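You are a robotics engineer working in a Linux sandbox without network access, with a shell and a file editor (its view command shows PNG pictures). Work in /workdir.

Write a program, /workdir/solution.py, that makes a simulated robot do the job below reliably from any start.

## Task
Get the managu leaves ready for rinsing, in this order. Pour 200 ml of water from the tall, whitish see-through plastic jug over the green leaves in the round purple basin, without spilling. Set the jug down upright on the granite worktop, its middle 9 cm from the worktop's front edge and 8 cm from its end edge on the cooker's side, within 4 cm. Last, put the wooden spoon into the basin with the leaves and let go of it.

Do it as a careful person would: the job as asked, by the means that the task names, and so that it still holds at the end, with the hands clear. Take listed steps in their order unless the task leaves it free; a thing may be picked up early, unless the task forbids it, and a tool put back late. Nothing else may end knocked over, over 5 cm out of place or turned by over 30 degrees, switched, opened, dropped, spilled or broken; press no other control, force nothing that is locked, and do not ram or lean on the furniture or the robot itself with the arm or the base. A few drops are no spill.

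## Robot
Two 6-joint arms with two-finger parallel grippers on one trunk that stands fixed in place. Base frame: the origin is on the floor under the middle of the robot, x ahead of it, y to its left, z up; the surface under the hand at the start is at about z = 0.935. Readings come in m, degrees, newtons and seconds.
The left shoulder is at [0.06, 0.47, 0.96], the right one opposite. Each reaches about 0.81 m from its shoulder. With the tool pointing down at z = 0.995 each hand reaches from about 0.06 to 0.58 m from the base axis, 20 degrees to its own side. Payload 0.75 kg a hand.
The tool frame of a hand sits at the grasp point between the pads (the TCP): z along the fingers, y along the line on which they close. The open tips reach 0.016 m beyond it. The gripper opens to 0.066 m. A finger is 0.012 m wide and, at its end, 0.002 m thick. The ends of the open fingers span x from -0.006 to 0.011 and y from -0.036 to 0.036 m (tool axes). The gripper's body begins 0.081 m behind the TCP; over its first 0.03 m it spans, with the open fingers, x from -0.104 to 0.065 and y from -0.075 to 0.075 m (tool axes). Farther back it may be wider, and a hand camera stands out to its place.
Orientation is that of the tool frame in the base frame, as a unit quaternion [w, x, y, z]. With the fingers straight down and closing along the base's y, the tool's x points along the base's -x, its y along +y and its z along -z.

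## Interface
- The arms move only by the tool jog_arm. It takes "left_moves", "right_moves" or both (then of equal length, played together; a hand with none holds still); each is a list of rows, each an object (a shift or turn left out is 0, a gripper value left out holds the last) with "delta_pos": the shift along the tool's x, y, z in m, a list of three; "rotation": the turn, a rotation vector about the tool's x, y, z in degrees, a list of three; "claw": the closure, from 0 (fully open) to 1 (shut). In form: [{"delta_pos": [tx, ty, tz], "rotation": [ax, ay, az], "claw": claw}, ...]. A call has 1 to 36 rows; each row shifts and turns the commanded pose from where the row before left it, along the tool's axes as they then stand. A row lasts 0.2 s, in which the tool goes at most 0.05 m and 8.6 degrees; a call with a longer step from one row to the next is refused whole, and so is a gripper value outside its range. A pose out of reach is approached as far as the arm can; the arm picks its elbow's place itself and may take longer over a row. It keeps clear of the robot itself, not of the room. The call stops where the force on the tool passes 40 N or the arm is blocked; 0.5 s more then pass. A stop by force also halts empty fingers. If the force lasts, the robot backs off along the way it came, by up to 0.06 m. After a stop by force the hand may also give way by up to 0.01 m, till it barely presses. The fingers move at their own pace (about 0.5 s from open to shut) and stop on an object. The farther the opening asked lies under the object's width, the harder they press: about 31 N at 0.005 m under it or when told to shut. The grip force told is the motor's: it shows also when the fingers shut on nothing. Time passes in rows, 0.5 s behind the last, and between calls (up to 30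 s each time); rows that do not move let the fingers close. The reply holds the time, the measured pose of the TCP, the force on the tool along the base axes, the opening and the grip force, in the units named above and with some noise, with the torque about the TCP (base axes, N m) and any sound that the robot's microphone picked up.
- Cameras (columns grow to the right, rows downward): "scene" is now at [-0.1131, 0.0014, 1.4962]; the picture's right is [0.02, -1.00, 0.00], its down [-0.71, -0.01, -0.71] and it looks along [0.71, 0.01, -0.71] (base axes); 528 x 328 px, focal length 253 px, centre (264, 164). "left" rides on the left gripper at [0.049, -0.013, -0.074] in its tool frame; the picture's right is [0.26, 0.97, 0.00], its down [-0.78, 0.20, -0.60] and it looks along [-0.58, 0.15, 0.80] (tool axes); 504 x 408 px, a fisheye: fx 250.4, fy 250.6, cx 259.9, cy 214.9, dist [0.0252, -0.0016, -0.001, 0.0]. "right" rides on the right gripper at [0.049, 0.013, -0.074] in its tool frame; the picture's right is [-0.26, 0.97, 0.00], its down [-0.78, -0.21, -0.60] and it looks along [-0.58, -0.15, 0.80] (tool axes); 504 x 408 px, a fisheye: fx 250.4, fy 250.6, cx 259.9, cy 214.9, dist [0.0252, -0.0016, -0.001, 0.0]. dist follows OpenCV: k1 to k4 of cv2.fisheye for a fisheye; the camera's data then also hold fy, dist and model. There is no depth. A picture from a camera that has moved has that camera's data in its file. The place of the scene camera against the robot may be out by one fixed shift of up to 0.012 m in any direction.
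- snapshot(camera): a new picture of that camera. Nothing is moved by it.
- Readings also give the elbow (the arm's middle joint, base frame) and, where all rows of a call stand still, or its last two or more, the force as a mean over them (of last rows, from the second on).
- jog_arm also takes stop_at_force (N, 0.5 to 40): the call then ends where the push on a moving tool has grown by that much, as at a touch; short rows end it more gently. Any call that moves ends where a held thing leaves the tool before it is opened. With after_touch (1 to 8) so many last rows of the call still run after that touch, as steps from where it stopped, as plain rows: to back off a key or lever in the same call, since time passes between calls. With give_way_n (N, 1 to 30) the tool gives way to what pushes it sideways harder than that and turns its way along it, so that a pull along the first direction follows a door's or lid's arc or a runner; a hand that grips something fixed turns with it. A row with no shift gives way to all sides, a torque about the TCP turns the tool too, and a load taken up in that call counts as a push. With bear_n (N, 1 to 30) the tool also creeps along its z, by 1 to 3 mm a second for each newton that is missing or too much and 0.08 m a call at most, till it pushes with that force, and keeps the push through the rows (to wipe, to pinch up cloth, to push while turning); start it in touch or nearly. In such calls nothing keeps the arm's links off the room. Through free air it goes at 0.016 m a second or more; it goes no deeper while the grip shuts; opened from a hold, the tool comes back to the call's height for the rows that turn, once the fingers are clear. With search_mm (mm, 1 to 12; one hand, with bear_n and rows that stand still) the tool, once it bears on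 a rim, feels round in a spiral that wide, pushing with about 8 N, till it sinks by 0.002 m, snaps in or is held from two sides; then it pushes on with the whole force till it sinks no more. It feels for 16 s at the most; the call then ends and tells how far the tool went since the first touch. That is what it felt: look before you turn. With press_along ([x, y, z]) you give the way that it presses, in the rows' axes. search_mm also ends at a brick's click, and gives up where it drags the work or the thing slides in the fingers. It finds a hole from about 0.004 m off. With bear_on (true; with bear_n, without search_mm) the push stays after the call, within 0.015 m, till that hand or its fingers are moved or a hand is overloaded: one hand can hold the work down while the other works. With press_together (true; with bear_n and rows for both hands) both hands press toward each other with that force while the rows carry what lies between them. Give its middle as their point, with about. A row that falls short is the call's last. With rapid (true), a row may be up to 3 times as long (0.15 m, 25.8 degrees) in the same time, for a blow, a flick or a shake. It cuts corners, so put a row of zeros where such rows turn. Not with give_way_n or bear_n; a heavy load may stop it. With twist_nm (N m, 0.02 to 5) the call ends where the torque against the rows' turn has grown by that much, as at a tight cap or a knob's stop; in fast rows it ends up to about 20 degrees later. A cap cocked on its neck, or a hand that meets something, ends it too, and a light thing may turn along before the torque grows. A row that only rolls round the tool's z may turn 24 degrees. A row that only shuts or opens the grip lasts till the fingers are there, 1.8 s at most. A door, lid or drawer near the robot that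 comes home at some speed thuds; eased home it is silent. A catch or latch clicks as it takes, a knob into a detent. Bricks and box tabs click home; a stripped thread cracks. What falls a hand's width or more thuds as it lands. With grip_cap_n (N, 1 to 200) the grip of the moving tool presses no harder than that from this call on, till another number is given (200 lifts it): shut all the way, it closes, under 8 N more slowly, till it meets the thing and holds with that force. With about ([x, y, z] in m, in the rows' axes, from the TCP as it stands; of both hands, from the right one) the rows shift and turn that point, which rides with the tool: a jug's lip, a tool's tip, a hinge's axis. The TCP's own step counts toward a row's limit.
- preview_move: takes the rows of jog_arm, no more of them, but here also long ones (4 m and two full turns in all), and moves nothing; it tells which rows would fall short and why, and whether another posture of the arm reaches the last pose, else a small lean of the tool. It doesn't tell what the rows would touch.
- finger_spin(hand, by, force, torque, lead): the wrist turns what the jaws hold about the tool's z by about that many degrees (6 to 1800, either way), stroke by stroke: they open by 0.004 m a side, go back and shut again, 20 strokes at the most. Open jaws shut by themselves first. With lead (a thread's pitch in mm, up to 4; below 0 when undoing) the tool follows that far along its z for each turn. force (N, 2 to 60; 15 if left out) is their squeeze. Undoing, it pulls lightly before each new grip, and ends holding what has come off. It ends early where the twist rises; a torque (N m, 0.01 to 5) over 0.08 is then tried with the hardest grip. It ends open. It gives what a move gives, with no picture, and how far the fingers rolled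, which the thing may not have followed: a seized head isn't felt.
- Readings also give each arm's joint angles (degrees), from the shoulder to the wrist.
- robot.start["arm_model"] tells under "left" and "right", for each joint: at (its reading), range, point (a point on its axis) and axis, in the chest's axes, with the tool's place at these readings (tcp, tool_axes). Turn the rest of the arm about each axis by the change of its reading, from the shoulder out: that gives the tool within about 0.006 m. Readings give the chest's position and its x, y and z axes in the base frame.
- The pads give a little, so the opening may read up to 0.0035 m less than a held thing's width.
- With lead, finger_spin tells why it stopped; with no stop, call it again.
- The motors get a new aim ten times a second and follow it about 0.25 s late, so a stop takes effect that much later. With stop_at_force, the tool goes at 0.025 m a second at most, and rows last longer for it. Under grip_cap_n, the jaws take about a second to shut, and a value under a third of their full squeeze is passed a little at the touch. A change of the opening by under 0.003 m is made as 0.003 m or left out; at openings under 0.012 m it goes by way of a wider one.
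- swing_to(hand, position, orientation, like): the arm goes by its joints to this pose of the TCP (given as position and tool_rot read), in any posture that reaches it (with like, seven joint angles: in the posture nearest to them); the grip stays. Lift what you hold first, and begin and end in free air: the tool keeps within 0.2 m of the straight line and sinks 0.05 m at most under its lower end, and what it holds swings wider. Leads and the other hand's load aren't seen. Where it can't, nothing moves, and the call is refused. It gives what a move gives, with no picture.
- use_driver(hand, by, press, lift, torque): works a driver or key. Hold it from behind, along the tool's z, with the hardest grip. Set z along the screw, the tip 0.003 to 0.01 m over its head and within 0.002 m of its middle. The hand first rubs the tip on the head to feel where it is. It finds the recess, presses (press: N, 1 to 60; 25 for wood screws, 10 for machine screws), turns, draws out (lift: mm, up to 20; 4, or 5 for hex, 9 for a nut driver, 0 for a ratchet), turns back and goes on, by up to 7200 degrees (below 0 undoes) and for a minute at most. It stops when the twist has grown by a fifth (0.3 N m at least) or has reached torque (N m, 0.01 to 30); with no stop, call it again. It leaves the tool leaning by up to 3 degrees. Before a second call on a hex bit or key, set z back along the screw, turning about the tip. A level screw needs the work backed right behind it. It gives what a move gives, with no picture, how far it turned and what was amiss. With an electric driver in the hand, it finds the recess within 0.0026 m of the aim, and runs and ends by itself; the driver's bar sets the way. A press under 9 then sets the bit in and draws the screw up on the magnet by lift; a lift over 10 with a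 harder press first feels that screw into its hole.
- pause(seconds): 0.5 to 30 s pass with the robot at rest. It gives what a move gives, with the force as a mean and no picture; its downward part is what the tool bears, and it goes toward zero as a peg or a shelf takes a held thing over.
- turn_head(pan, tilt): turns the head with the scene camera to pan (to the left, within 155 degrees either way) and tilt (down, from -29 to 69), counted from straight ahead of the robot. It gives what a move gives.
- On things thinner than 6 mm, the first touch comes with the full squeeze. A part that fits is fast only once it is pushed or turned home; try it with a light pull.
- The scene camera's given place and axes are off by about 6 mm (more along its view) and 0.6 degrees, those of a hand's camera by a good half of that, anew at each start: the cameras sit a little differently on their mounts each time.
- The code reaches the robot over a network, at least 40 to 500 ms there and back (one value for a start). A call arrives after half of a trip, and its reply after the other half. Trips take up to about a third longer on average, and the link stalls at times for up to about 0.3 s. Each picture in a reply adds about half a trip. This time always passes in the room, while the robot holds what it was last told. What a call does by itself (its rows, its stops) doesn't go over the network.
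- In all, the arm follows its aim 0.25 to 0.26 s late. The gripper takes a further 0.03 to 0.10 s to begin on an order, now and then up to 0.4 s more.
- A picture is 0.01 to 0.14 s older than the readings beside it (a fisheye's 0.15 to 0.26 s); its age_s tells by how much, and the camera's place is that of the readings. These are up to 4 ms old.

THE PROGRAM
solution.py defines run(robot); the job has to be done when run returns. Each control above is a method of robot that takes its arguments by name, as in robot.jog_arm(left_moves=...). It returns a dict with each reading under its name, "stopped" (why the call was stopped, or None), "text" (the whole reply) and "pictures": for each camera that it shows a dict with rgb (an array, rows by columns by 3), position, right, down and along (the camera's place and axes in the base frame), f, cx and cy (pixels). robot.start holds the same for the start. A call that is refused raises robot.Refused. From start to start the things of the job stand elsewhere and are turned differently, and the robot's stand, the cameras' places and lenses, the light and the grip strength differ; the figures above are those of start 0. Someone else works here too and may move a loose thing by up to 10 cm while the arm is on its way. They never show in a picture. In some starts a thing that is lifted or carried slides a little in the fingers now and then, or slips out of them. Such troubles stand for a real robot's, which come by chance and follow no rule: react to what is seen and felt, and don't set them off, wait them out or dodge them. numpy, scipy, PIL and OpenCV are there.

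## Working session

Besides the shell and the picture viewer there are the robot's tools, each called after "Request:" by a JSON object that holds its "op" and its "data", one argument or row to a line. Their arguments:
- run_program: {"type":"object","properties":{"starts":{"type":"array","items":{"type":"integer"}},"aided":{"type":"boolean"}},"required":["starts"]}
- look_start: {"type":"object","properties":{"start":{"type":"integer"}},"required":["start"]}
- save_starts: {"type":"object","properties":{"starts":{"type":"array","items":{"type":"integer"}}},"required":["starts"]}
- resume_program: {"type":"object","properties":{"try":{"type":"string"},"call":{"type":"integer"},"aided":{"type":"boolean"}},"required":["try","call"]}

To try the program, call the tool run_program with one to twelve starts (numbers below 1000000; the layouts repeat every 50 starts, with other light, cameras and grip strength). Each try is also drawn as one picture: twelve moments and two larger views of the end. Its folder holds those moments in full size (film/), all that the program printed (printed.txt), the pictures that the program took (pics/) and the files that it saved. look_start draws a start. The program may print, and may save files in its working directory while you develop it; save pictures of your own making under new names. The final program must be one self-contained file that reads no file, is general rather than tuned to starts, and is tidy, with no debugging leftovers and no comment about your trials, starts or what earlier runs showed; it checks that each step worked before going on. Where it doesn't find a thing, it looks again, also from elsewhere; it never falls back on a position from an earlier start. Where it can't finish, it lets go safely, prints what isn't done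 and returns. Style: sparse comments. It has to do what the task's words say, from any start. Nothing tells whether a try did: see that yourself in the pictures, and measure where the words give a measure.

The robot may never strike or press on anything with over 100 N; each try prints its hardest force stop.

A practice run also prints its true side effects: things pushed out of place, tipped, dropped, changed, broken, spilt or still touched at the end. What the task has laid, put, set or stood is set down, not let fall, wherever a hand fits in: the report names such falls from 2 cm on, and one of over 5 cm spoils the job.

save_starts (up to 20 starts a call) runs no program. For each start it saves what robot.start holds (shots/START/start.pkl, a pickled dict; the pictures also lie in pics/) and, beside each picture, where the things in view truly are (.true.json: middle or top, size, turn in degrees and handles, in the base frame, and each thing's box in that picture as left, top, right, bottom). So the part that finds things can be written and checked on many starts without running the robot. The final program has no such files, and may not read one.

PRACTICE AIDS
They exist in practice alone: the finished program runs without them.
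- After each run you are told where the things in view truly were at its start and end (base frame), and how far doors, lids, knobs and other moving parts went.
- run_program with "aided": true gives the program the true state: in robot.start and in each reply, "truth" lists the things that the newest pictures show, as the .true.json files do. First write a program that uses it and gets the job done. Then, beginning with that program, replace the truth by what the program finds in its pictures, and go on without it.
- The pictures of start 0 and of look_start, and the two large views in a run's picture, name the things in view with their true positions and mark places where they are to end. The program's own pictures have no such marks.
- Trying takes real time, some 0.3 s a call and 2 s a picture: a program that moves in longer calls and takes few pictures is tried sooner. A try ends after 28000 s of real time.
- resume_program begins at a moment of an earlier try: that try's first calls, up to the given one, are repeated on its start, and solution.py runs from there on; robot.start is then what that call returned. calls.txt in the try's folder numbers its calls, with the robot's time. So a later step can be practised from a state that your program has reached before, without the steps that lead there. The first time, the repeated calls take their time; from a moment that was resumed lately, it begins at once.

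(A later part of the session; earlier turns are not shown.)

```bash
cd /workdir; cat src/a_geom.py src/b_calib.py
```

```text
"""Pour 200 ml of water over the leaves, set the jug down, put the spoon into the basin."""
import itertools

import cv2
import numpy as np
from scipy.ndimage import gaussian_filter1d, map_coordinates
from scipy.spatial import cKDTree
from scipy.spatial.transform import Rotation

TOP = 0.935
UP = np.array([0.0, 0.0, 1.0])


class Trouble(Exception):
    """A step that did not work."""


# ---------------------------------------------------------------- geometry

def unit(v):
    v = np.asarray(v, float)
    return v / np.maximum(np.linalg.norm(v, axis=-1, keepdims=True), 1e-12)


def rot(vec):
    return Rotation.from_rotvec(np.array(vec, float), degrees=True).as_matrix()


def rotvec(R):
    return Rotation.from_matrix(R).as_rotvec(degrees=True)


def about(axis, angle):
    a = np.radians(angle)
    i, j = (axis + 1) % 3, (axis + 2) % 3
    R = np.zeros(np.shape(a) + (3, 3))
    R[..., axis, axis] = 1
    R[..., i, i] = R[..., j, j] = np.cos(a)
    R[..., j, i] = np.sin(a)
    R[..., i, j] = -np.sin(a)
    return R


def rx(angle):
    return about(0, angle)


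def ry(angle):
    return about(1, angle)


def rz(angle):
    return about(2, angle)


def heading(angle):
    return rz(angle)[..., 0]


def azimuth(v):
    return np.degrees(np.arctan2(v[..., 1], v[..., 0]))


def wrap(angle):
    return (angle + 180.0) % 360.0 - 180.0


def frame(z, x):
    """Axes with this z, and their x as near as may be to this x."""
    z = unit(z)
    x = unit(x - z * np.sum(z * x, -1, keepdims=True))
    return np.stack([x, np.cross(z, x), np.broadcast_to(z, x.shape)], -1)


def pose(p, R=np.eye(3)):
    p = np.asarray(p, float)
    T = np.zeros(np.broadcast_shapes(p.shape[:-1], R.shape[:-2]) + (4, 4))
    T[..., :3, :3], T[..., :3, 3], T[..., 3, 3] = R, p, 1
    return T


def inv(T):
    return np.linalg.inv(T)


def apply(T, points):
    return points @ np.swapaxes(T[..., :3, :3], -1, -2) + (T[..., None, :3, 3] if np.ndim(points) > 1 else T[..., :3, 3])


def shifted(T, by):
    return pose(by) @ T


def nudged(T, x):
    """T shifted by x[:3] and turned about its origin by x[3:], in base axes."""
    return pose(T[:3, 3] + x[:3], rot(x[3:6]) @ T[:3, :3])


def between(A, B, step=0.02, turn=4.0):
    """Poses on the straight way from A to B, A left out."""
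    v = rotvec(B[:3, :3] @ A[:3, :3].T)
    d = B[:3, 3] - A[:3, 3]
    n = int(max(np.linalg.norm(d) / step, np.linalg.norm(v) / turn)) + 1
    t = np.arange(1, n + 1)[:, None] / n
    return pose(A[:3, 3] + t * d, rot(t * v) @ A[:3, :3])


def tilt_of(T):
    return np.degrees(np.arccos(np.clip(T[2, 2], -1, 1)))


def ring(radius, z, angles):
    return heading(angles) * np.reshape(radius, (-1, 1)) + UP * np.reshape(z, (-1, 1))


def grid(*axes):
    return np.array(list(itertools.product(*axes)), float)


# ---------------------------------------------------------------- arm kinematics

LOW = np.array([-175.0, -75, 22, -175, 8, -175])
HIGH = np.array([175.0, 70, 160, 175, 126, 175])
ELBOW_OFFSET, UPPER_ARM, FOREARM, HAND_LENGTH, STRETCH = 0.0596, 0.3, 0.3, 0.1997, 0.604
SIGN = {"left": -1, "right": 1}


def shoulder(side):
    return np.array([0.06, -0.47 * SIGN[side], 0.96])


def links(side, q):
    """Tool pose, elbow and wrist for joint angles q."""
    s = SIGN[side]
    base = rz(s * q[..., 0])
    elbow = shoulder(side) + base @ ry(q[..., 1]) @ [ELBOW_OFFSET, 0, UPPER_ARM]
    fore = base @ ry(q[..., 1] + q[..., 2])
    wrist = elbow + FOREARM * fore[..., 2]
    R = fore @ rz(s * q[..., 3]) @ ry(q[..., 4]) @ rz(s * q[..., 5])
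    return pose(wrist + HAND_LENGTH * R[..., 2], R), elbow, wrist


def forward(side, q):
    return links(side, q)[0]


def inverse(side, T):
    """Joint angles with the elbow up and the wrist bent forward; NaN if well out of reach."""
    s = SIGN[side]
    w = T[..., :3, 3] - HAND_LENGTH * T[..., :3, 2] - shoulder(side)
    far, upper = np.linalg.norm(w, axis=-1), np.hypot(ELBOW_OFFSET, UPPER_ARM)
    d = np.where((far > 0.05) & (far < STRETCH + 0.03), np.minimum(far, STRETCH), np.nan)
    bend = np.degrees(np.arccos((d * d - upper ** 2 - FOREARM ** 2) / (2 * upper * FOREARM)))
    lean = np.degrees(np.arccos(w[..., 2] / far) - np.arccos((d * d + upper ** 2 - FOREARM ** 2) / (2 * upper * d)))
    lift = lean - np.degrees(np.arctan2(ELBOW_OFFSET, UPPER_ARM))
    M = np.swapaxes(rz(azimuth(w)) @ ry(lean + bend), -1, -2) @ T[..., :3, :3]
    return np.stack([s * azimuth(w), lift, lean + bend - lift, s * azimuth(M[..., 2]),
                     np.degrees(np.arccos(np.clip(M[..., 2, 2], -1, 1))),
                     s * np.degrees(np.arctan2(M[..., 2, 1], -M[..., 2, 0]))], -1)


def joint_margin(q):
    """Degrees left to the joints' ends, to a stretched elbow and to a straight wrist."""
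    rolls = (HIGH - np.abs(q))[..., 3::2] * np.sin(np.radians(np.minimum(q[..., 4:5], 90)))
    room = np.concatenate([q - LOW, HIGH - q, rolls], -1)
    return np.nan_to_num(room.min(-1), nan=-99.0)


# ---------------------------------------------------------------- pictures

class View:
    """A picture with its camera; T is the best known pose of the camera."""

    def __init__(self, data):
        self.rgb = np.ascontiguousarray(data["rgb"])
        self.told = pose(data["position"], frame(data["along"], np.array(data["right"], float)))
        self.T = self.told
        self.focal = np.array([data["f"], data.get("fy", data["f"])], float)
        self.centre = np.array([data["cx"], data["cy"]], float) - 0.5
        self.dist = data["dist"] if data.get("model") == "fisheye" else None
        self.soft = cv2.GaussianBlur(self.rgb.astype(np.float32), (0, 0), 0.7)
        self.white = self.soft.min(-1)
        self.log = np.log(self.soft + 8)
        self.tint = 600 * (self.log[..., 1] - self.log[..., 0])
        self.purple = self.log @ np.float32([50, -100, 50])
        self.orange = self.log @ np.float32([100, 0, -100])
        self.seen = np.pad(np.ones(np.array(self.white.shape) - 6, np.uint8), 3)
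        if self.dist is not None:
            rows, columns = np.indices(self.seen.shape)
            self.seen[np.hypot(columns - self.centre[0], rows - self.centre[1]) > 1.1 * self.focal[0]] = 0

    @property
    def eye(self):
        return self.T[:3, 3]

    def stretch(self, angle):
        a, k = angle * angle, self.dist
        return 1 + a * (k[0] + a * (k[1] + a * (k[2] + a * k[3])))

    def project(self, points):
        X = (points - self.eye) @ self.T[:3, :3]
        if self.dist is None:
            return X[..., :2] / np.maximum(X[..., 2:], 1e-3) * self.focal + self.centre
        angle = np.arctan2(np.hypot(X[..., :1], X[..., 1:2]), X[..., 2:])
        return unit(X[..., :2]) * angle * self.stretch(angle) * self.focal + self.centre

    def rays(self, pixels):
        """Directions in the camera's own axes."""
        xy = (pixels - self.centre) / self.focal
        if self.dist is None:
            return unit(np.concatenate([xy, np.ones_like(xy[..., :1])], -1))
        angle = bent = np.linalg.norm(xy, axis=-1, keepdims=True)
        for _ in range(5):
            angle = bent / self.stretch(angle)
        return np.concatenate([unit(xy) * np.sin(angle), np.cos(angle)], -1)

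    def hide(self, solids):
        """Leave out of the picture what lies behind these sets of points."""
        for points in solids:
            lines = np.linspace(0, 1, 5)[:, None, None, None] * (points[:, None] - points) + points
            hull = cv2.convexHull(np.round(self.project(lines.reshape(-1, 3))).astype(np.int32))
            cv2.fillConvexPoly(self.seen, hull, 0)
            cv2.polylines(self.seen, [hull], True, 0, 12)

    def inside(self, pixels):
        column, row = np.moveaxis(np.clip(np.nan_to_num(pixels), 0, np.array(self.seen.shape[::-1]) - 1).astype(int), -1, 0)
        return self.seen[row, column] > 0

    def sample(self, image, pixels):
        if image.ndim == 3:
            return np.stack([self.sample(image[..., k], pixels) for k in range(image.shape[2])], -1)
        return map_coordinates(image, [pixels[..., 1], pixels[..., 0]], order=1, mode="nearest")

    def plan(self, xs, ys, z=TOP):
        """The picture laid onto a level plane, rows along x, and where that is seen."""
        X, Y = np.meshgrid(xs, ys, indexing="ij")
        px = self.project(np.dstack([X, Y, np.full_like(X, z)])).astype(np.float32)
        return cv2.remap(self.rgb, px[..., 0], px[..., 1], cv2.INTER_CUBIC), self.inside(px)


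# ---------------------------------------------------------------- calibration on the granite's speckles

def speckles(view):
    """Features of the worktop: their places in plan, their rays and their descriptors."""
    step = 0.001
    xs = np.arange(-0.35, 0.4, step) + view.eye[0]
    ys = np.arange(-0.4, 0.4, step) + view.eye[1]
    flat, seen = view.plan(xs, ys)
    far = np.hypot(xs[:, None] - view.eye[0], ys - view.eye[1])
    colour = cv2.blur(flat, (15, 15)).astype(float) + 1
    plain = (colour.min(-1) > 0.68 * colour.max(-1)) & (far < 2.6 * (view.eye[2] - TOP))
    mask = cv2.erode((seen & plain).astype(np.uint8), np.ones((7, 7), np.uint8))
    keys, descriptors = cv2.SIFT_create(1500, contrastThreshold=0.025).detectAndCompute(flat[..., 1].copy(), mask)
    small = [i for i, k in enumerate(keys) if k.size < 12]
    if len(small) < 12:
        return None
    places = np.array([[xs[0] + keys[i].pt[1] * step, ys[0] + keys[i].pt[0] * step, TOP] for i in small])
    return places[:, :2], unit((places - view.eye) @ view.T[:3, :3]), descriptors[small]


def common_rays(a, b):
    if a is None or b is None:
        return None
    pairs = np.array([[m.queryIdx, m.trainIdx] for m, n in cv2.BFMatcher().knnMatch(a[2], b[2], k=2)
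                      if m.distance < 0.8 * n.distance], int).reshape(-1, 2)
    pairs = pairs[np.linalg.norm(a[0][pairs[:, 0]] - b[0][pairs[:, 1]], axis=1) < 0.09]
    if len(pairs) < 15:
        return None
    _, good = cv2.findHomography(a[0][pairs[:, 0]], b[0][pairs[:, 1]], cv2.RANSAC, 0.0012)
    if good is None or good.sum() < 15:
        return None
    pairs = pairs[good.ravel() > 0]
    pairs = pairs[np.argsort(a[0][pairs[:, 0]].sum(1))][::1 + len(pairs) // 40]
    return a[1][pairs[:, 0]], b[1][pairs[:, 1]]


class Calibration:
    """Joint offsets, a shift and the camera's seat, fitted so that the hand's pictures of the worktop agree."""

    SPREAD = np.array([1.0, 0.5, 0.5, 3.5, 3.5, 4.0] + [0.004] * 3 + [0.004] * 3 + [0.4] * 3)
    PLAY = np.array([0.0015] * 3 + [0.3] * 3)

    def __init__(self, side, home, camera):
        self.side = side
        self.home = inverse(side, home)
        self.mount = inv(home) @ camera
        self.x, self.expected = np.zeros(15), np.zeros(15)
        self.views, self.joints, self.features, self.play, self.matches = [], [], [], [], []

    def shift(self, x):
        return x[6:9] + (forward(self.side, self.home) - forward(self.side, self.home + x[:6]))[:3, 3]

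    def tool(self, q, x=None):
        """The true tool pose at the readings q."""
        x = self.x if x is None else x
        return shifted(forward(self.side, q + x[:6]), self.shift(x))

    def readings(self, T):
        """The joint readings at which the tool truly is at T."""
        return inverse(self.side, shifted(T, -self.shift(self.x))) - self.x[:6]

    def seat(self, x=None):
        return nudged(self.mount, (self.x if x is None else x)[9:])

    def cameras(self, x):
        T = self.tool(np.array(self.joints), x[:15]) @ self.seat(x[:15])
        play = x[15:].reshape(-1, 6)
        return pose(T[:, :3, 3] + play[:, :3], rot(play[:, 3:]) @ T[:, :3, :3])

    def place(self, view):
        view.T = self.tool(inverse(self.side, view.told @ inv(self.mount))) @ self.seat()
        return view

    def align(self, seen, known):
        """Turn and shift the whole arm, which the worktop cannot tell, so that a place is seen where it is known to be."""
        pivot = self.tool(self.home)[:3, 3]
        turn = wrap(azimuth(known - pivot) - azimuth(seen - pivot))
        change = np.zeros(15)
        change[0], change[6:8] = SIGN[self.side] * turn, (known - pivot - rz(turn) @ (seen - pivot))[:2]
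        self.x, self.expected = self.x + change, self.expected + change

    def add(self, view):
        """Take a picture into the fit; tells whether it shares speckles with an earlier one."""
        self.place(view)
        features = speckles(view)
        found = [(i, len(self.views), common_rays(other, features)) for i, other in enumerate(self.features)]
        found = sorted((m for m in found if m[2] is not None), key=lambda m: -len(m[2][0]))[:5]
        self.views.append(view)
        self.joints.append(inverse(self.side, view.told @ inv(self.mount)))
        self.features.append(features)
        self.play.append(np.zeros(6))
        self.matches += found
        if found:
            self.solve()
        return bool(found)

    def solve(self):
        first, second = (np.concatenate([[m[k]] * len(m[2][0]) for m in self.matches]) for k in (0, 1))
        rays_a, rays_b = (np.concatenate([m[2][k] for m in self.matches]) for k in (0, 1))
        spread = np.concatenate([self.SPREAD] + [self.PLAY] * len(self.views))

        def misfit(u):
            T = self.cameras(u * spread)
            d = np.einsum("nij,nj->ni", T[first, :3, :3], rays_a)
            spot = T[first, :3, 3] + d * (TOP - T[first, 2:3, 3]) / d[:, 2:]
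            return (unit(spot - T[second, :3, 3]) - np.einsum("nij,nj->ni", T[second, :3, :3], rays_b)) / 0.002

        u = np.concatenate([self.x] + self.play) / spread
        prior = np.concatenate([self.expected, np.zeros(6 * len(self.views))]) / spread
        for tolerance in (30, 8, 3, 1.5, 1.5):
            r = misfit(u)
            weight = np.repeat(1 / (1 + (r ** 2).sum(1) / tolerance ** 2), 3)
            J = np.array([(misfit(u + 1e-3 * e) - r).ravel() / 1e-3 for e in np.eye(len(u))])
            u = u - np.linalg.solve((J * weight) @ J.T + np.eye(len(u)), (J * weight) @ r.ravel() + u - prior)
        x = u * spread
        self.x, self.play = x[:15], list(x[15:].reshape(-1, 6))
        for view, T in zip(self.views, self.cameras(x)):
            view.T = T
```

```bash
cd /workdir; cat src/c_jug.py src/d_find.py
```

```text
# ---------------------------------------------------------------- fitting shapes to edges

class Edges:
    """Points on a model's edges with their tangents and the way to the darker side."""

    def __init__(self, points, tangents, outward, keep=slice(None)):
        self.points, self.tangents, self.outward = (np.broadcast_to(a, points.shape)[keep] for a in (points, tangents, outward))

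    def __add__(self, other):
        return Edges(*(np.concatenate([getattr(self, k), getattr(other, k)]) for k in ("points", "tangents", "outward")))

    def pixels(self, view, T):
        px = view.project(apply(T, self.points))
        along = unit(view.project(apply(T, self.points + 1e-3 * self.tangents)) - px)
        across = along[..., ::-1] * [1, -1]
        out = view.project(apply(T, self.points + 1e-3 * self.outward)) - px
        return px, across * np.sign(np.sum(across * out, -1, keepdims=True))


def edge_score(view, image, px, across, cap):
    """How well a picture falls off across these edge points, each counting for 1 at most."""
    fall = view.sample(image, px - 1.5 * across) - view.sample(image, px + 1.5 * across)
    return (np.tanh(fall / cap) * view.inside(px)).sum(-1)


def find_edges(view, image, px, across, reach):
    """Offsets to the steepest fall near each edge point, and its height; in a colour image any change counts."""
    steps = np.arange(-reach - 2, reach + 2.01, 0.5)
    along = across[:, None, ::-1] * [1, -1]
    line = px[:, None] + steps[:, None] * across[:, None]
    profile = np.mean([view.sample(image, line + a * along) for a in (-1.2, 0, 1.2)], 0)
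    fall = -gaussian_filter1d(profile, 1.2, axis=1, order=1, mode="nearest") * 6
    if image.ndim == 3:
        fall = np.sqrt(np.mean(fall ** 2, -1))
    k = 2 + np.argmax((fall * np.exp(-0.5 * (steps / reach) ** 2))[:, 2:-2], 1)
    rows = np.arange(len(k))
    before, peak, after = fall[rows, k - 1], fall[rows, k], fall[rows, k + 1]
    offset = steps[k] + 0.5 * np.clip(0.5 * (before - after) / np.minimum(before - 2 * peak + after, -1e-6), -1, 1)
    return offset, np.maximum(peak, 0) * view.inside(px)


def fit_edges(model, x, spread, reaches):
    """Fit x so that the edges of model(x) lie on the pictures' edges.

    model(x) lists (view, image, full contrast, edges, function of x that gives the edges' places).
    Returns x and, for each entry, the share of its points in sight that found their edge."""
    prior = x = np.array(x, float)
    for reach in reaches:
        terms, counts = [], []
        for view, image, contrast, edges, places in model(x):
            px, across = edges.pixels(view, np.eye(4))
            offset, fall = find_edges(view, image, px, across, reach)
            terms.append((view, places, px + offset[:, None] * across, across, np.clip(fall / contrast - 0.2, 0, 1)))
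            counts.append(max(view.inside(px).sum(), 0.7 * len(px), 12))

        def misfit(y):
            return np.concatenate([((v.project(places(y)) - goal) * across).sum(1) for v, places, goal, across, _ in terms])

        strength = np.concatenate([t[4] for t in terms])
        for tolerance in (0.5 * reach, 0.25 * reach):
            r = misfit(x)
            weight = strength / (1 + (r / max(tolerance, 0.6)) ** 2) / 0.7 ** 2
            J = np.array([(misfit(x + 1e-3 * e) - r) / 1e-3 for e in np.diag(spread)])
            x = x - spread * np.linalg.solve((J * weight) @ J.T + np.eye(len(x)), (J * weight) @ r + (x - prior) / spread)
    hits = np.split((np.abs(misfit(x)) < 1.2) & (strength > 0.2), np.cumsum([len(t[4]) for t in terms])[:-1])
    return x, [h.sum() / count for h, count in zip(hits, counts)]


def rigid(view, image, contrast, edges, placing, x):
    """An entry for fit_edges: edges that move with the pose placing(x)."""
    T = placing(x)
    now = Edges(apply(T, edges.points), edges.tangents @ T[:3, :3].T, edges.outward @ T[:3, :3].T)
    return view, image, contrast, now, lambda y: apply(placing(y), edges.points)


# ---------------------------------------------------------------- the jug: origin under its axis, x toward the spout

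JUG_HEIGHT, JUG_FOOT, JUG_FLARE, JUG_WALL, JUG_FLOOR = 0.210, 0.0521, 0.0455, 0.002, 0.003
SPOUT, SPOUT_WIDTH, SPOUT_ROOT, SHORE_DROP = 0.0155, 17.7, 0.188, 0.0105
LIP = np.array([0.0772, 0.0, JUG_HEIGHT])
JUG_MIDDLE = np.array([-0.012, 0.0, 0.0])
HANDLE = np.array([[-0.1005, 0.05], [-0.1018, 0.11], [-0.103, 0.165], [-0.099, 0.179], [-0.087, 0.186], [-0.066, 0.186]])
HANDLE_HALF = np.array([0.0045, 0.0105])


def jug_radius(z):
    return JUG_FOOT + JUG_FLARE * z


def rim_points(angles):
    return ring(jug_radius(JUG_HEIGHT) + SPOUT * np.exp(-(wrap(angles) / SPOUT_WIDTH) ** 2), JUG_HEIGHT, angles)


def body_edges(eye, spout=True):
    """The jug's outline as seen from eye, in the jug's frame."""
    def facing(angles):
        return heading(angles) @ eye - jug_radius(eye[2])

    a = np.arange(-180.0, 180.0, 5.0)
    rim = rim_points(a) if spout else ring(jug_radius(JUG_HEIGHT), JUG_HEIGHT, a)
    tangents = unit(np.roll(rim, -1, 0) - np.roll(rim, 1, 0))
    edges = Edges(rim, tangents, heading(a), (facing(a) < 0) == (eye[2] > JUG_HEIGHT))
    a = np.arange(0.0, 360.0, 8.0)
    edges += Edges(ring(JUG_FOOT - 0.0012, 0.002, a), heading(a + 90), heading(a), facing(a) > 0.03)
    reach = np.hypot(*eye[:2])
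    if reach > jug_radius(eye[2]) + 0.01:
        for side in (-1, 1):
            angle = azimuth(eye) + side * np.degrees(np.arccos(jug_radius(eye[2]) / reach))
            z = np.arange(0.012, 0.16 if spout and abs(wrap(angle)) < 35 else 0.2, 0.008)
            edges += Edges(ring(jug_radius(z), z, angle), UP + JUG_FLARE * heading(angle), heading(angle))
    return edges


def off_body(eye, points, gap=0.004):
    """Whether the lines of sight through these points miss the jug's body."""
    line = eye + np.linspace(0.3, 2.0, 70)[:, None, None] * (points - eye)
    within = (line[..., 2] > -gap) & (line[..., 2] < JUG_HEIGHT + gap)
    return ~np.any(within & (np.hypot(line[..., 0], line[..., 1]) < jug_radius(line[..., 2]) + gap), 0)


def handle_line(count):
    length = np.concatenate([[0], np.cumsum(np.linalg.norm(np.diff(HANDLE, axis=0), axis=1))])
    s = np.linspace(0, length[-1], count)
    return np.stack([np.interp(s, length, HANDLE[:, 0]), 0 * s, np.interp(s, length, HANDLE[:, 1])], -1)


def handle_edges(eye):
    line = handle_line(24)
    tangents = unit(np.gradient(line, axis=0))
    thin, wide = np.cross(tangents, [0, 1, 0]), np.array([0.0, 1.0, 0.0])
    across = unit(np.cross(tangents, line - eye))
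    corner = thin * HANDLE_HALF[0] * np.tanh(3 * (across * thin).sum(1, keepdims=True))
    corner += wide * HANDLE_HALF[1] * np.tanh(3 * across[:, 1:2])
    left, right = (Edges(line + s * corner, tangents, s * across, off_body(eye, line + s * corner)) for s in (1, -1))
    return left + right


def jug_edges(eye):
    return body_edges(eye) + handle_edges(eye)


def round_edges(eye):
    return body_edges(eye, spout=False)


def standing(x):
    return pose([x[0], x[1], TOP], rz(x[2]))


def water_volume(T, level):
    """Millilitres in the jug at pose T when the surface is at that height."""
    dz = 0.0005
    z = np.arange(JUG_FLOOR + dz / 2, JUG_HEIGHT, dz)
    r = jug_radius(z) - JUG_WALL
    u = np.clip((T[2, 3] + z * T[2, 2] - level) / (r * max(np.hypot(T[2, 0], T[2, 1]), 1e-3)), -1, 1)
    return 1e6 * dz * np.sum(r * r * (np.arccos(u) - u * np.sqrt(1 - u * u)))


def water_level(T, volume):
    levels = T[2, 3] + np.linspace(-0.06, 0.14, 101)
    volumes = np.array([water_volume(T, level) for level in levels])
    return np.interp(volume, volumes + 1e-6 * np.arange(len(levels)), levels)


def fit_standing(views, T, outline=jug_edges):
    """Place and turn of the jug on the worktop, and the share of its outline that was seen."""
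    def placing(y):
        return nudged(standing(y), [0, 0, y[3], y[4], y[5], 0])

    def model(y):
        return [rigid(v, v.white, 30, outline(apply(inv(placing(y)), v.eye)), placing, y) for v in views]

    x, shares = fit_edges(model, [*T[:2, 3], azimuth(T[:3, 0]), 0, 0, 0], np.array([0.02, 0.02, 10, 0.001, 0.2, 0.2]), (6, 4, 3, 2))
    return placing(x), shares


def fit_held(view, T):
    """The pose of the jug in the air, from its outline, and the share of that which was seen."""
    def placing(y):
        return T @ pose(UP * 0.15) @ nudged(np.eye(4), y) @ pose(-UP * 0.15)

    def model(y):
        return [rigid(view, view.soft, 25, body_edges(apply(inv(placing(y)), view.eye)), placing, y)]

    x, shares = fit_edges(model, np.zeros(6), np.repeat([0.004, 1.5], 3), (8, 5, 3, 2, 2))
    return placing(x), shares[0]


def find_held(view, T):
    """Poses at which the jug may hang by its handle, about at T, each with the share of its outline that shows."""
    yield fit_held(view, T)
    hinge = pose([-0.106, 0, 0.16])
    changes = grid(np.arange(-0.008, 0.009, 0.004), [0], np.arange(-0.024, 0.009, 0.004), [0], range(-6, 13, 3), range(-21, 22, 3))
    jugs = T @ hinge @ pose(changes[:, :3], rz(changes[:, 5]) @ ry(changes[:, 4])) @ inv(hinge)
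    px, across = body_edges(apply(inv(T), view.eye)).pixels(view, jugs)
    score = edge_score(view, view.white, px, across * leeway(view, T[:3, 3]), 20)
    yield from sorted((fit_held(view, jugs[k]) for k in np.argsort(-score)[:36:6]), key=lambda fit: -fit[1])


def capacity(T):
    """The millilitres that the jug keeps at this pose; the water leaves it at the root of the spout."""
    return water_volume(T, apply(T, ring(jug_radius(SPOUT_ROOT) - JUG_WALL, SPOUT_ROOT, np.arange(-30, 31, 5.0)))[:, 2].min())


def tilt_to_keep(volume):
    tilts = np.arange(88.0, 40.0, -1.5)
    return np.interp(volume, [capacity(pose(np.zeros(3), ry(tilt))) for tilt in tilts], tilts)


def shoreline(T, level):
    """Where the water's surface meets the floor and the wall of the tilted jug, in its frame: left, right, chord."""
    up, depth = T[2, :3], level - T[2, 3]
    slope = np.hypot(*up[:2])
    tip = (depth + (JUG_FOOT - JUG_WALL) * slope) / max(up[2] - JUG_FLARE * slope, 1e-3)
    z = JUG_FLOOR + (np.clip(tip, 0.02, 0.15) - JUG_FLOOR) * np.sin(np.linspace(0, 1.5, 28))
    r = jug_radius(z) - JUG_WALL
    half = np.degrees(np.arccos(np.clip((up[2] * z - depth) / (r * slope), -0.995, 0.9995)))
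    left, right = (ring(r, z, azimuth(-up) + side * half) for side in (1, -1))
    return left, right, np.linspace(left[0], right[0], 16)


def shore_points(T, level):
    return np.concatenate([line[2:-1] for line in shoreline(T, level)])


def water_edges(T, level):
    tangents = unit(np.concatenate([np.gradient(line, axis=0)[2:-1] for line in shoreline(T, level)])) @ T[:3, :3].T
    points = apply(T, shore_points(T, level))
    across = np.cross(tangents, UP)
    return Edges(points, tangents, across * np.sign(np.sum(across * (points - points.mean(0)), 1, keepdims=True)))


def read_water(view, T, volumes):
    """The tilted jug's pose and the millilitres in it, from a picture into its mouth, and how much of both showed."""
    levels = [water_level(T, volume) - SHORE_DROP * T[2, 2] for volume in volumes]
    level = max(levels, key=lambda h: edge_score(view, view.tint, *water_edges(T, h).pixels(view, np.eye(4)), 25))

    def placing(y):
        return T @ pose(LIP * [0, 0, 1]) @ nudged(np.eye(4), y) @ pose(-LIP * [0, 0, 1])

    def plumbed(y):
        return pose(apply(placing(y), UP * 0.1), rot([*y[6:8], 0]) @ placing(y)[:3, :3]) @ pose(-UP * 0.1)

    def model(y):
        return [rigid(view, view.soft, 25, body_edges(apply(inv(placing(y)), view.eye)), placing, y),
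                (view, view.tint, 15, water_edges(placing(y), y[8]), lambda z: apply(placing(z), shore_points(plumbed(z), z[8])))]

    x, shares = fit_edges(model, [0] * 8 + [level], np.array([0.005] * 3 + [2.0] * 3 + [0.5] * 2 + [0.01]), (5, 3, 2, 2))
    return placing(x), water_volume(plumbed(x), x[8] + SHORE_DROP * T[2, 2]), min(shares[0] + 0.1, shares[1])


# ---------------------------------------------------------------- finding things

BASIN_RIM, BASIN_FOOT, BASIN_HEIGHT, LEAVES_HEIGHT = 0.139, 0.103, 0.116, 0.04
SPOON_LENGTH, SPOON_AXIS = 0.299, 0.006
PLAN_STEP = 0.002
PLAN_X, PLAN_Y = np.arange(0.08, 0.9, PLAN_STEP), np.arange(-0.65, 0.65, PLAN_STEP)


def leeway(view, place):
    """How much wider than usual to look across an edge, to allow for a few millimetres at this place."""
    return max(1.0, 0.003 * view.focal[0] / np.linalg.norm(view.eye - place - 0.1 * UP))


def search_round(view, image, contrast, outline, xs, ys):
    """The best place for a round thing with this outline, and the share of the outline that shows there."""
    best = (None, -1.0)
    places = grid(xs, ys, [TOP])
    away = np.linalg.norm((view.eye - places)[:, :2], axis=1)
    for band in np.unique(np.round(away / 0.04)):
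        part = places[np.round(away / 0.04) == band]
        edges = outline(np.array([0.04 * band + 1e-3, 0, view.eye[2] - TOP]))
        px, across = edges.pixels(view, pose(part, rz(azimuth(view.eye - part))))
        score = edge_score(view, image, px, across * leeway(view, part[0]), contrast) / len(edges.points)
        if score.max() > best[1]:
            best = part[np.argmax(score), :2], score.max()
    return best


def basin_edges(eye):
    a = np.arange(0.0, 360.0, 5.0)
    facing = heading(a) @ eye - BASIN_FOOT - (BASIN_RIM - BASIN_FOOT) * eye[2] / BASIN_HEIGHT
    return (Edges(ring(BASIN_RIM, BASIN_HEIGHT - 0.002, a), heading(a + 90), heading(a), facing < 0)
            + Edges(ring(BASIN_FOOT, 0.003, a), heading(a + 90), heading(a), facing > 0.03))


def find_basin(view):
    """The middle of the purple basin's foot, or None."""
    place, share = search_round(view, view.purple, 20, basin_edges, np.arange(0.2, 0.8, 0.008), np.arange(-0.4, 0.4, 0.008))
    if share < 0.25:
        return None

    def placing(y):
        return standing([*y, 0])

    def model(y):
        return [rigid(view, view.purple, 25, basin_edges(apply(inv(placing(y)), view.eye)), placing, y)]

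    return placing(fit_edges(model, place, np.array([0.02, 0.02]), (4, 3, 2))[0])[:3, 3]


def spot_jug(view, near=(0.48, 0.23), within=0.32):
    """The middle of the jug's foot, from its body's outline alone, or None."""
    span = np.arange(-within, within, 0.005)
    place, share = search_round(view, view.white, 20, round_edges, near[0] + span, near[1] + span)
    return np.append(place, TOP) if share > 0.3 else None


def evidence(view, T, outline):
    """How many points of this outline of the jug show, less those that fail to."""
    px, across = outline(apply(inv(T), view.eye)).pixels(view, T)
    return edge_score(view, view.white, px, across * leeway(view, T[:3, 3]), 20) - 0.35 * view.inside(px).sum()


def find_jug(views, near):
    """The standing jug's pose from those pictures that agree with the newest, and how many more are needed."""
    place = spot_jug(views[-1], near, 0.13)
    views = [v for v in views if place is not None and evidence(v, pose(place), round_edges) > 0]
    if not views:
        return None, 1
    turns = pose(fit_standing(views, pose(place), round_edges)[0][:3, 3], rz(np.arange(0.0, 360.0, 4.0)))
    T, shares = fit_standing(views, max(turns, key=lambda T: sum(evidence(v, T, jug_edges) for v in views)))
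    return T, max(3 - sum(share > 0.45 for share in shares), int(sum(evidence(v, T, handle_edges) for v in views) < 20))


def granite_map(views):
    """From 0 to 1, how speckled each place of the plan looks in the picture that shows it best."""
    granite = 0
    for view in views:
        flat, seen = view.plan(PLAN_X, PLAN_Y)
        grey = np.log(flat.astype(np.float32).mean(-1) + 25)
        grain = cv2.cornerMinEigenVal(grey - cv2.GaussianBlur(grey, (0, 0), 3), 5)
        colour = cv2.blur(flat, (5, 5)).astype(float) + 1
        grain = np.sqrt(np.maximum(grain, 0)) * (colour.min(-1) > 0.62 * colour.max(-1))
        granite = np.maximum(granite, seen * np.clip(grain / np.percentile(grain[seen], 92), 0, 1))
    return granite


def find_corner(views):
    """Where the speckled granite ends at the front and on the left, or None."""
    total, band = cv2.integral(granite_map(views)), 12
    i, j = np.meshgrid(np.arange(band, 250), np.arange(len(PLAN_Y) - 300, len(PLAN_Y) - 3 * band), indexing="ij")

    def mean(i0, i1, j0, j1):
        return (total[i1, j1] - total[i0, j1] - total[i1, j0] + total[i0, j0]) / ((i1 - i0) * (j1 - j0))

    front = mean(i, i + band, j - 200, j) - mean(i - band, i, j - 200, j + band)
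    end = mean(i, i + 60, j - band, j) - mean(i - band, i + 60, j, j + band)
    beyond = mean(i, i + 40, j, j + 3 * band)
    k = np.unravel_index(np.argmax(2 * front + end - beyond), i.shape)
    return np.array([PLAN_X[i[k]], PLAN_Y[j[k]], TOP]) if min(front[k], end[k]) > 0.1 else None


def spoon_shape(turn):
    """On a patch of the plan round the spoon's middle: the distance along it, and how far inside its outline."""
    span = np.arange(-85, 86) * PLAN_STEP
    x, y, _ = np.moveaxis(grid(span, span, [0]).reshape(171, 171, 3) @ rz(turn), -1, 0)
    half = np.maximum(0.006, 0.024 * np.sqrt(np.maximum(1 - ((x - 0.1065) / 0.043) ** 2, 0)))
    return x, np.minimum(half - np.abs(y), SPOON_LENGTH / 2 - np.abs(x))


def find_spoon(view, corner, near=None):
    """The wooden spoon lying on the worktop: a pose at its middle with x toward its bowl, or None."""
    points = grid(PLAN_X, PLAN_Y, [TOP + SPOON_AXIS]).reshape(len(PLAN_X), len(PLAN_Y), 3)
    px = view.project(points)
    orange, seen = view.sample(view.orange, px), view.inside(px)
    orange = np.clip(np.where(seen, orange, np.median(orange[seen])) + 128, 0, 255)
    wood = np.clip((orange - cv2.medianBlur(orange.astype(np.uint8), 61) - 25) / 12, -1, 1) * seen
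    cost = 1e4 * ((points[..., 0] < corner[0] + 0.01) | (points[..., 1] > corner[1]))
    if near is not None:
        away = np.abs(apply(inv(near), points))
        cost = 4000 * away[..., 0] + 500 * away[..., 1] + 1e4 * (away.max(-1) > 0.016)
    best = (-np.inf, None, None)
    for turn in range(0, 360, 4) if near is None else azimuth(near[:3, 0]) + np.arange(-5, 6):
        depth = spoon_shape(turn)[1]
        score = cv2.filter2D(wood, -1, np.tanh(depth / 0.001) * (depth > -0.008), borderType=cv2.BORDER_CONSTANT) - cost
        best = max(best, (score.max(), np.unravel_index(np.argmax(score), score.shape), turn), key=lambda fit: fit[0])
    _, (i, j), turn = best
    spoon = pose(points[i, j], rz(turn))
    if near is None:
        return find_spoon(view, corner, spoon)
    along, depth = spoon_shape(turn)
    patch = np.pad(wood, 85)[i:i + 171, j:j + 171]
    parts = [patch[(depth > 0.002) & (patch != 0) & (np.abs(along - x) < 0.025)] for x in np.arange(-0.125, 0.13, 0.05)]
    shares = [np.mean(part > 0) for part in parts if len(part) > 25]
    return spoon if len(shares) > 1 and min(shares) > 0.35 and np.mean(shares) > 0.75 else None


def wood_in_basin(view, basin):
    """The area of wood that shows through the basin's mouth."""
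    places = grid(*[np.arange(-0.12, 0.12, PLAN_STEP)] * 2, [BASIN_HEIGHT])
    px = view.project(basin + places[np.hypot(places[:, 0], places[:, 1]) < 0.12])
    colour = view.sample(view.soft, px)
    return PLAN_STEP ** 2 * np.sum((view.sample(view.orange, px) > 25) & (colour[:, 0] > 1.1 * colour[:, 1]) & view.inside(px))
```

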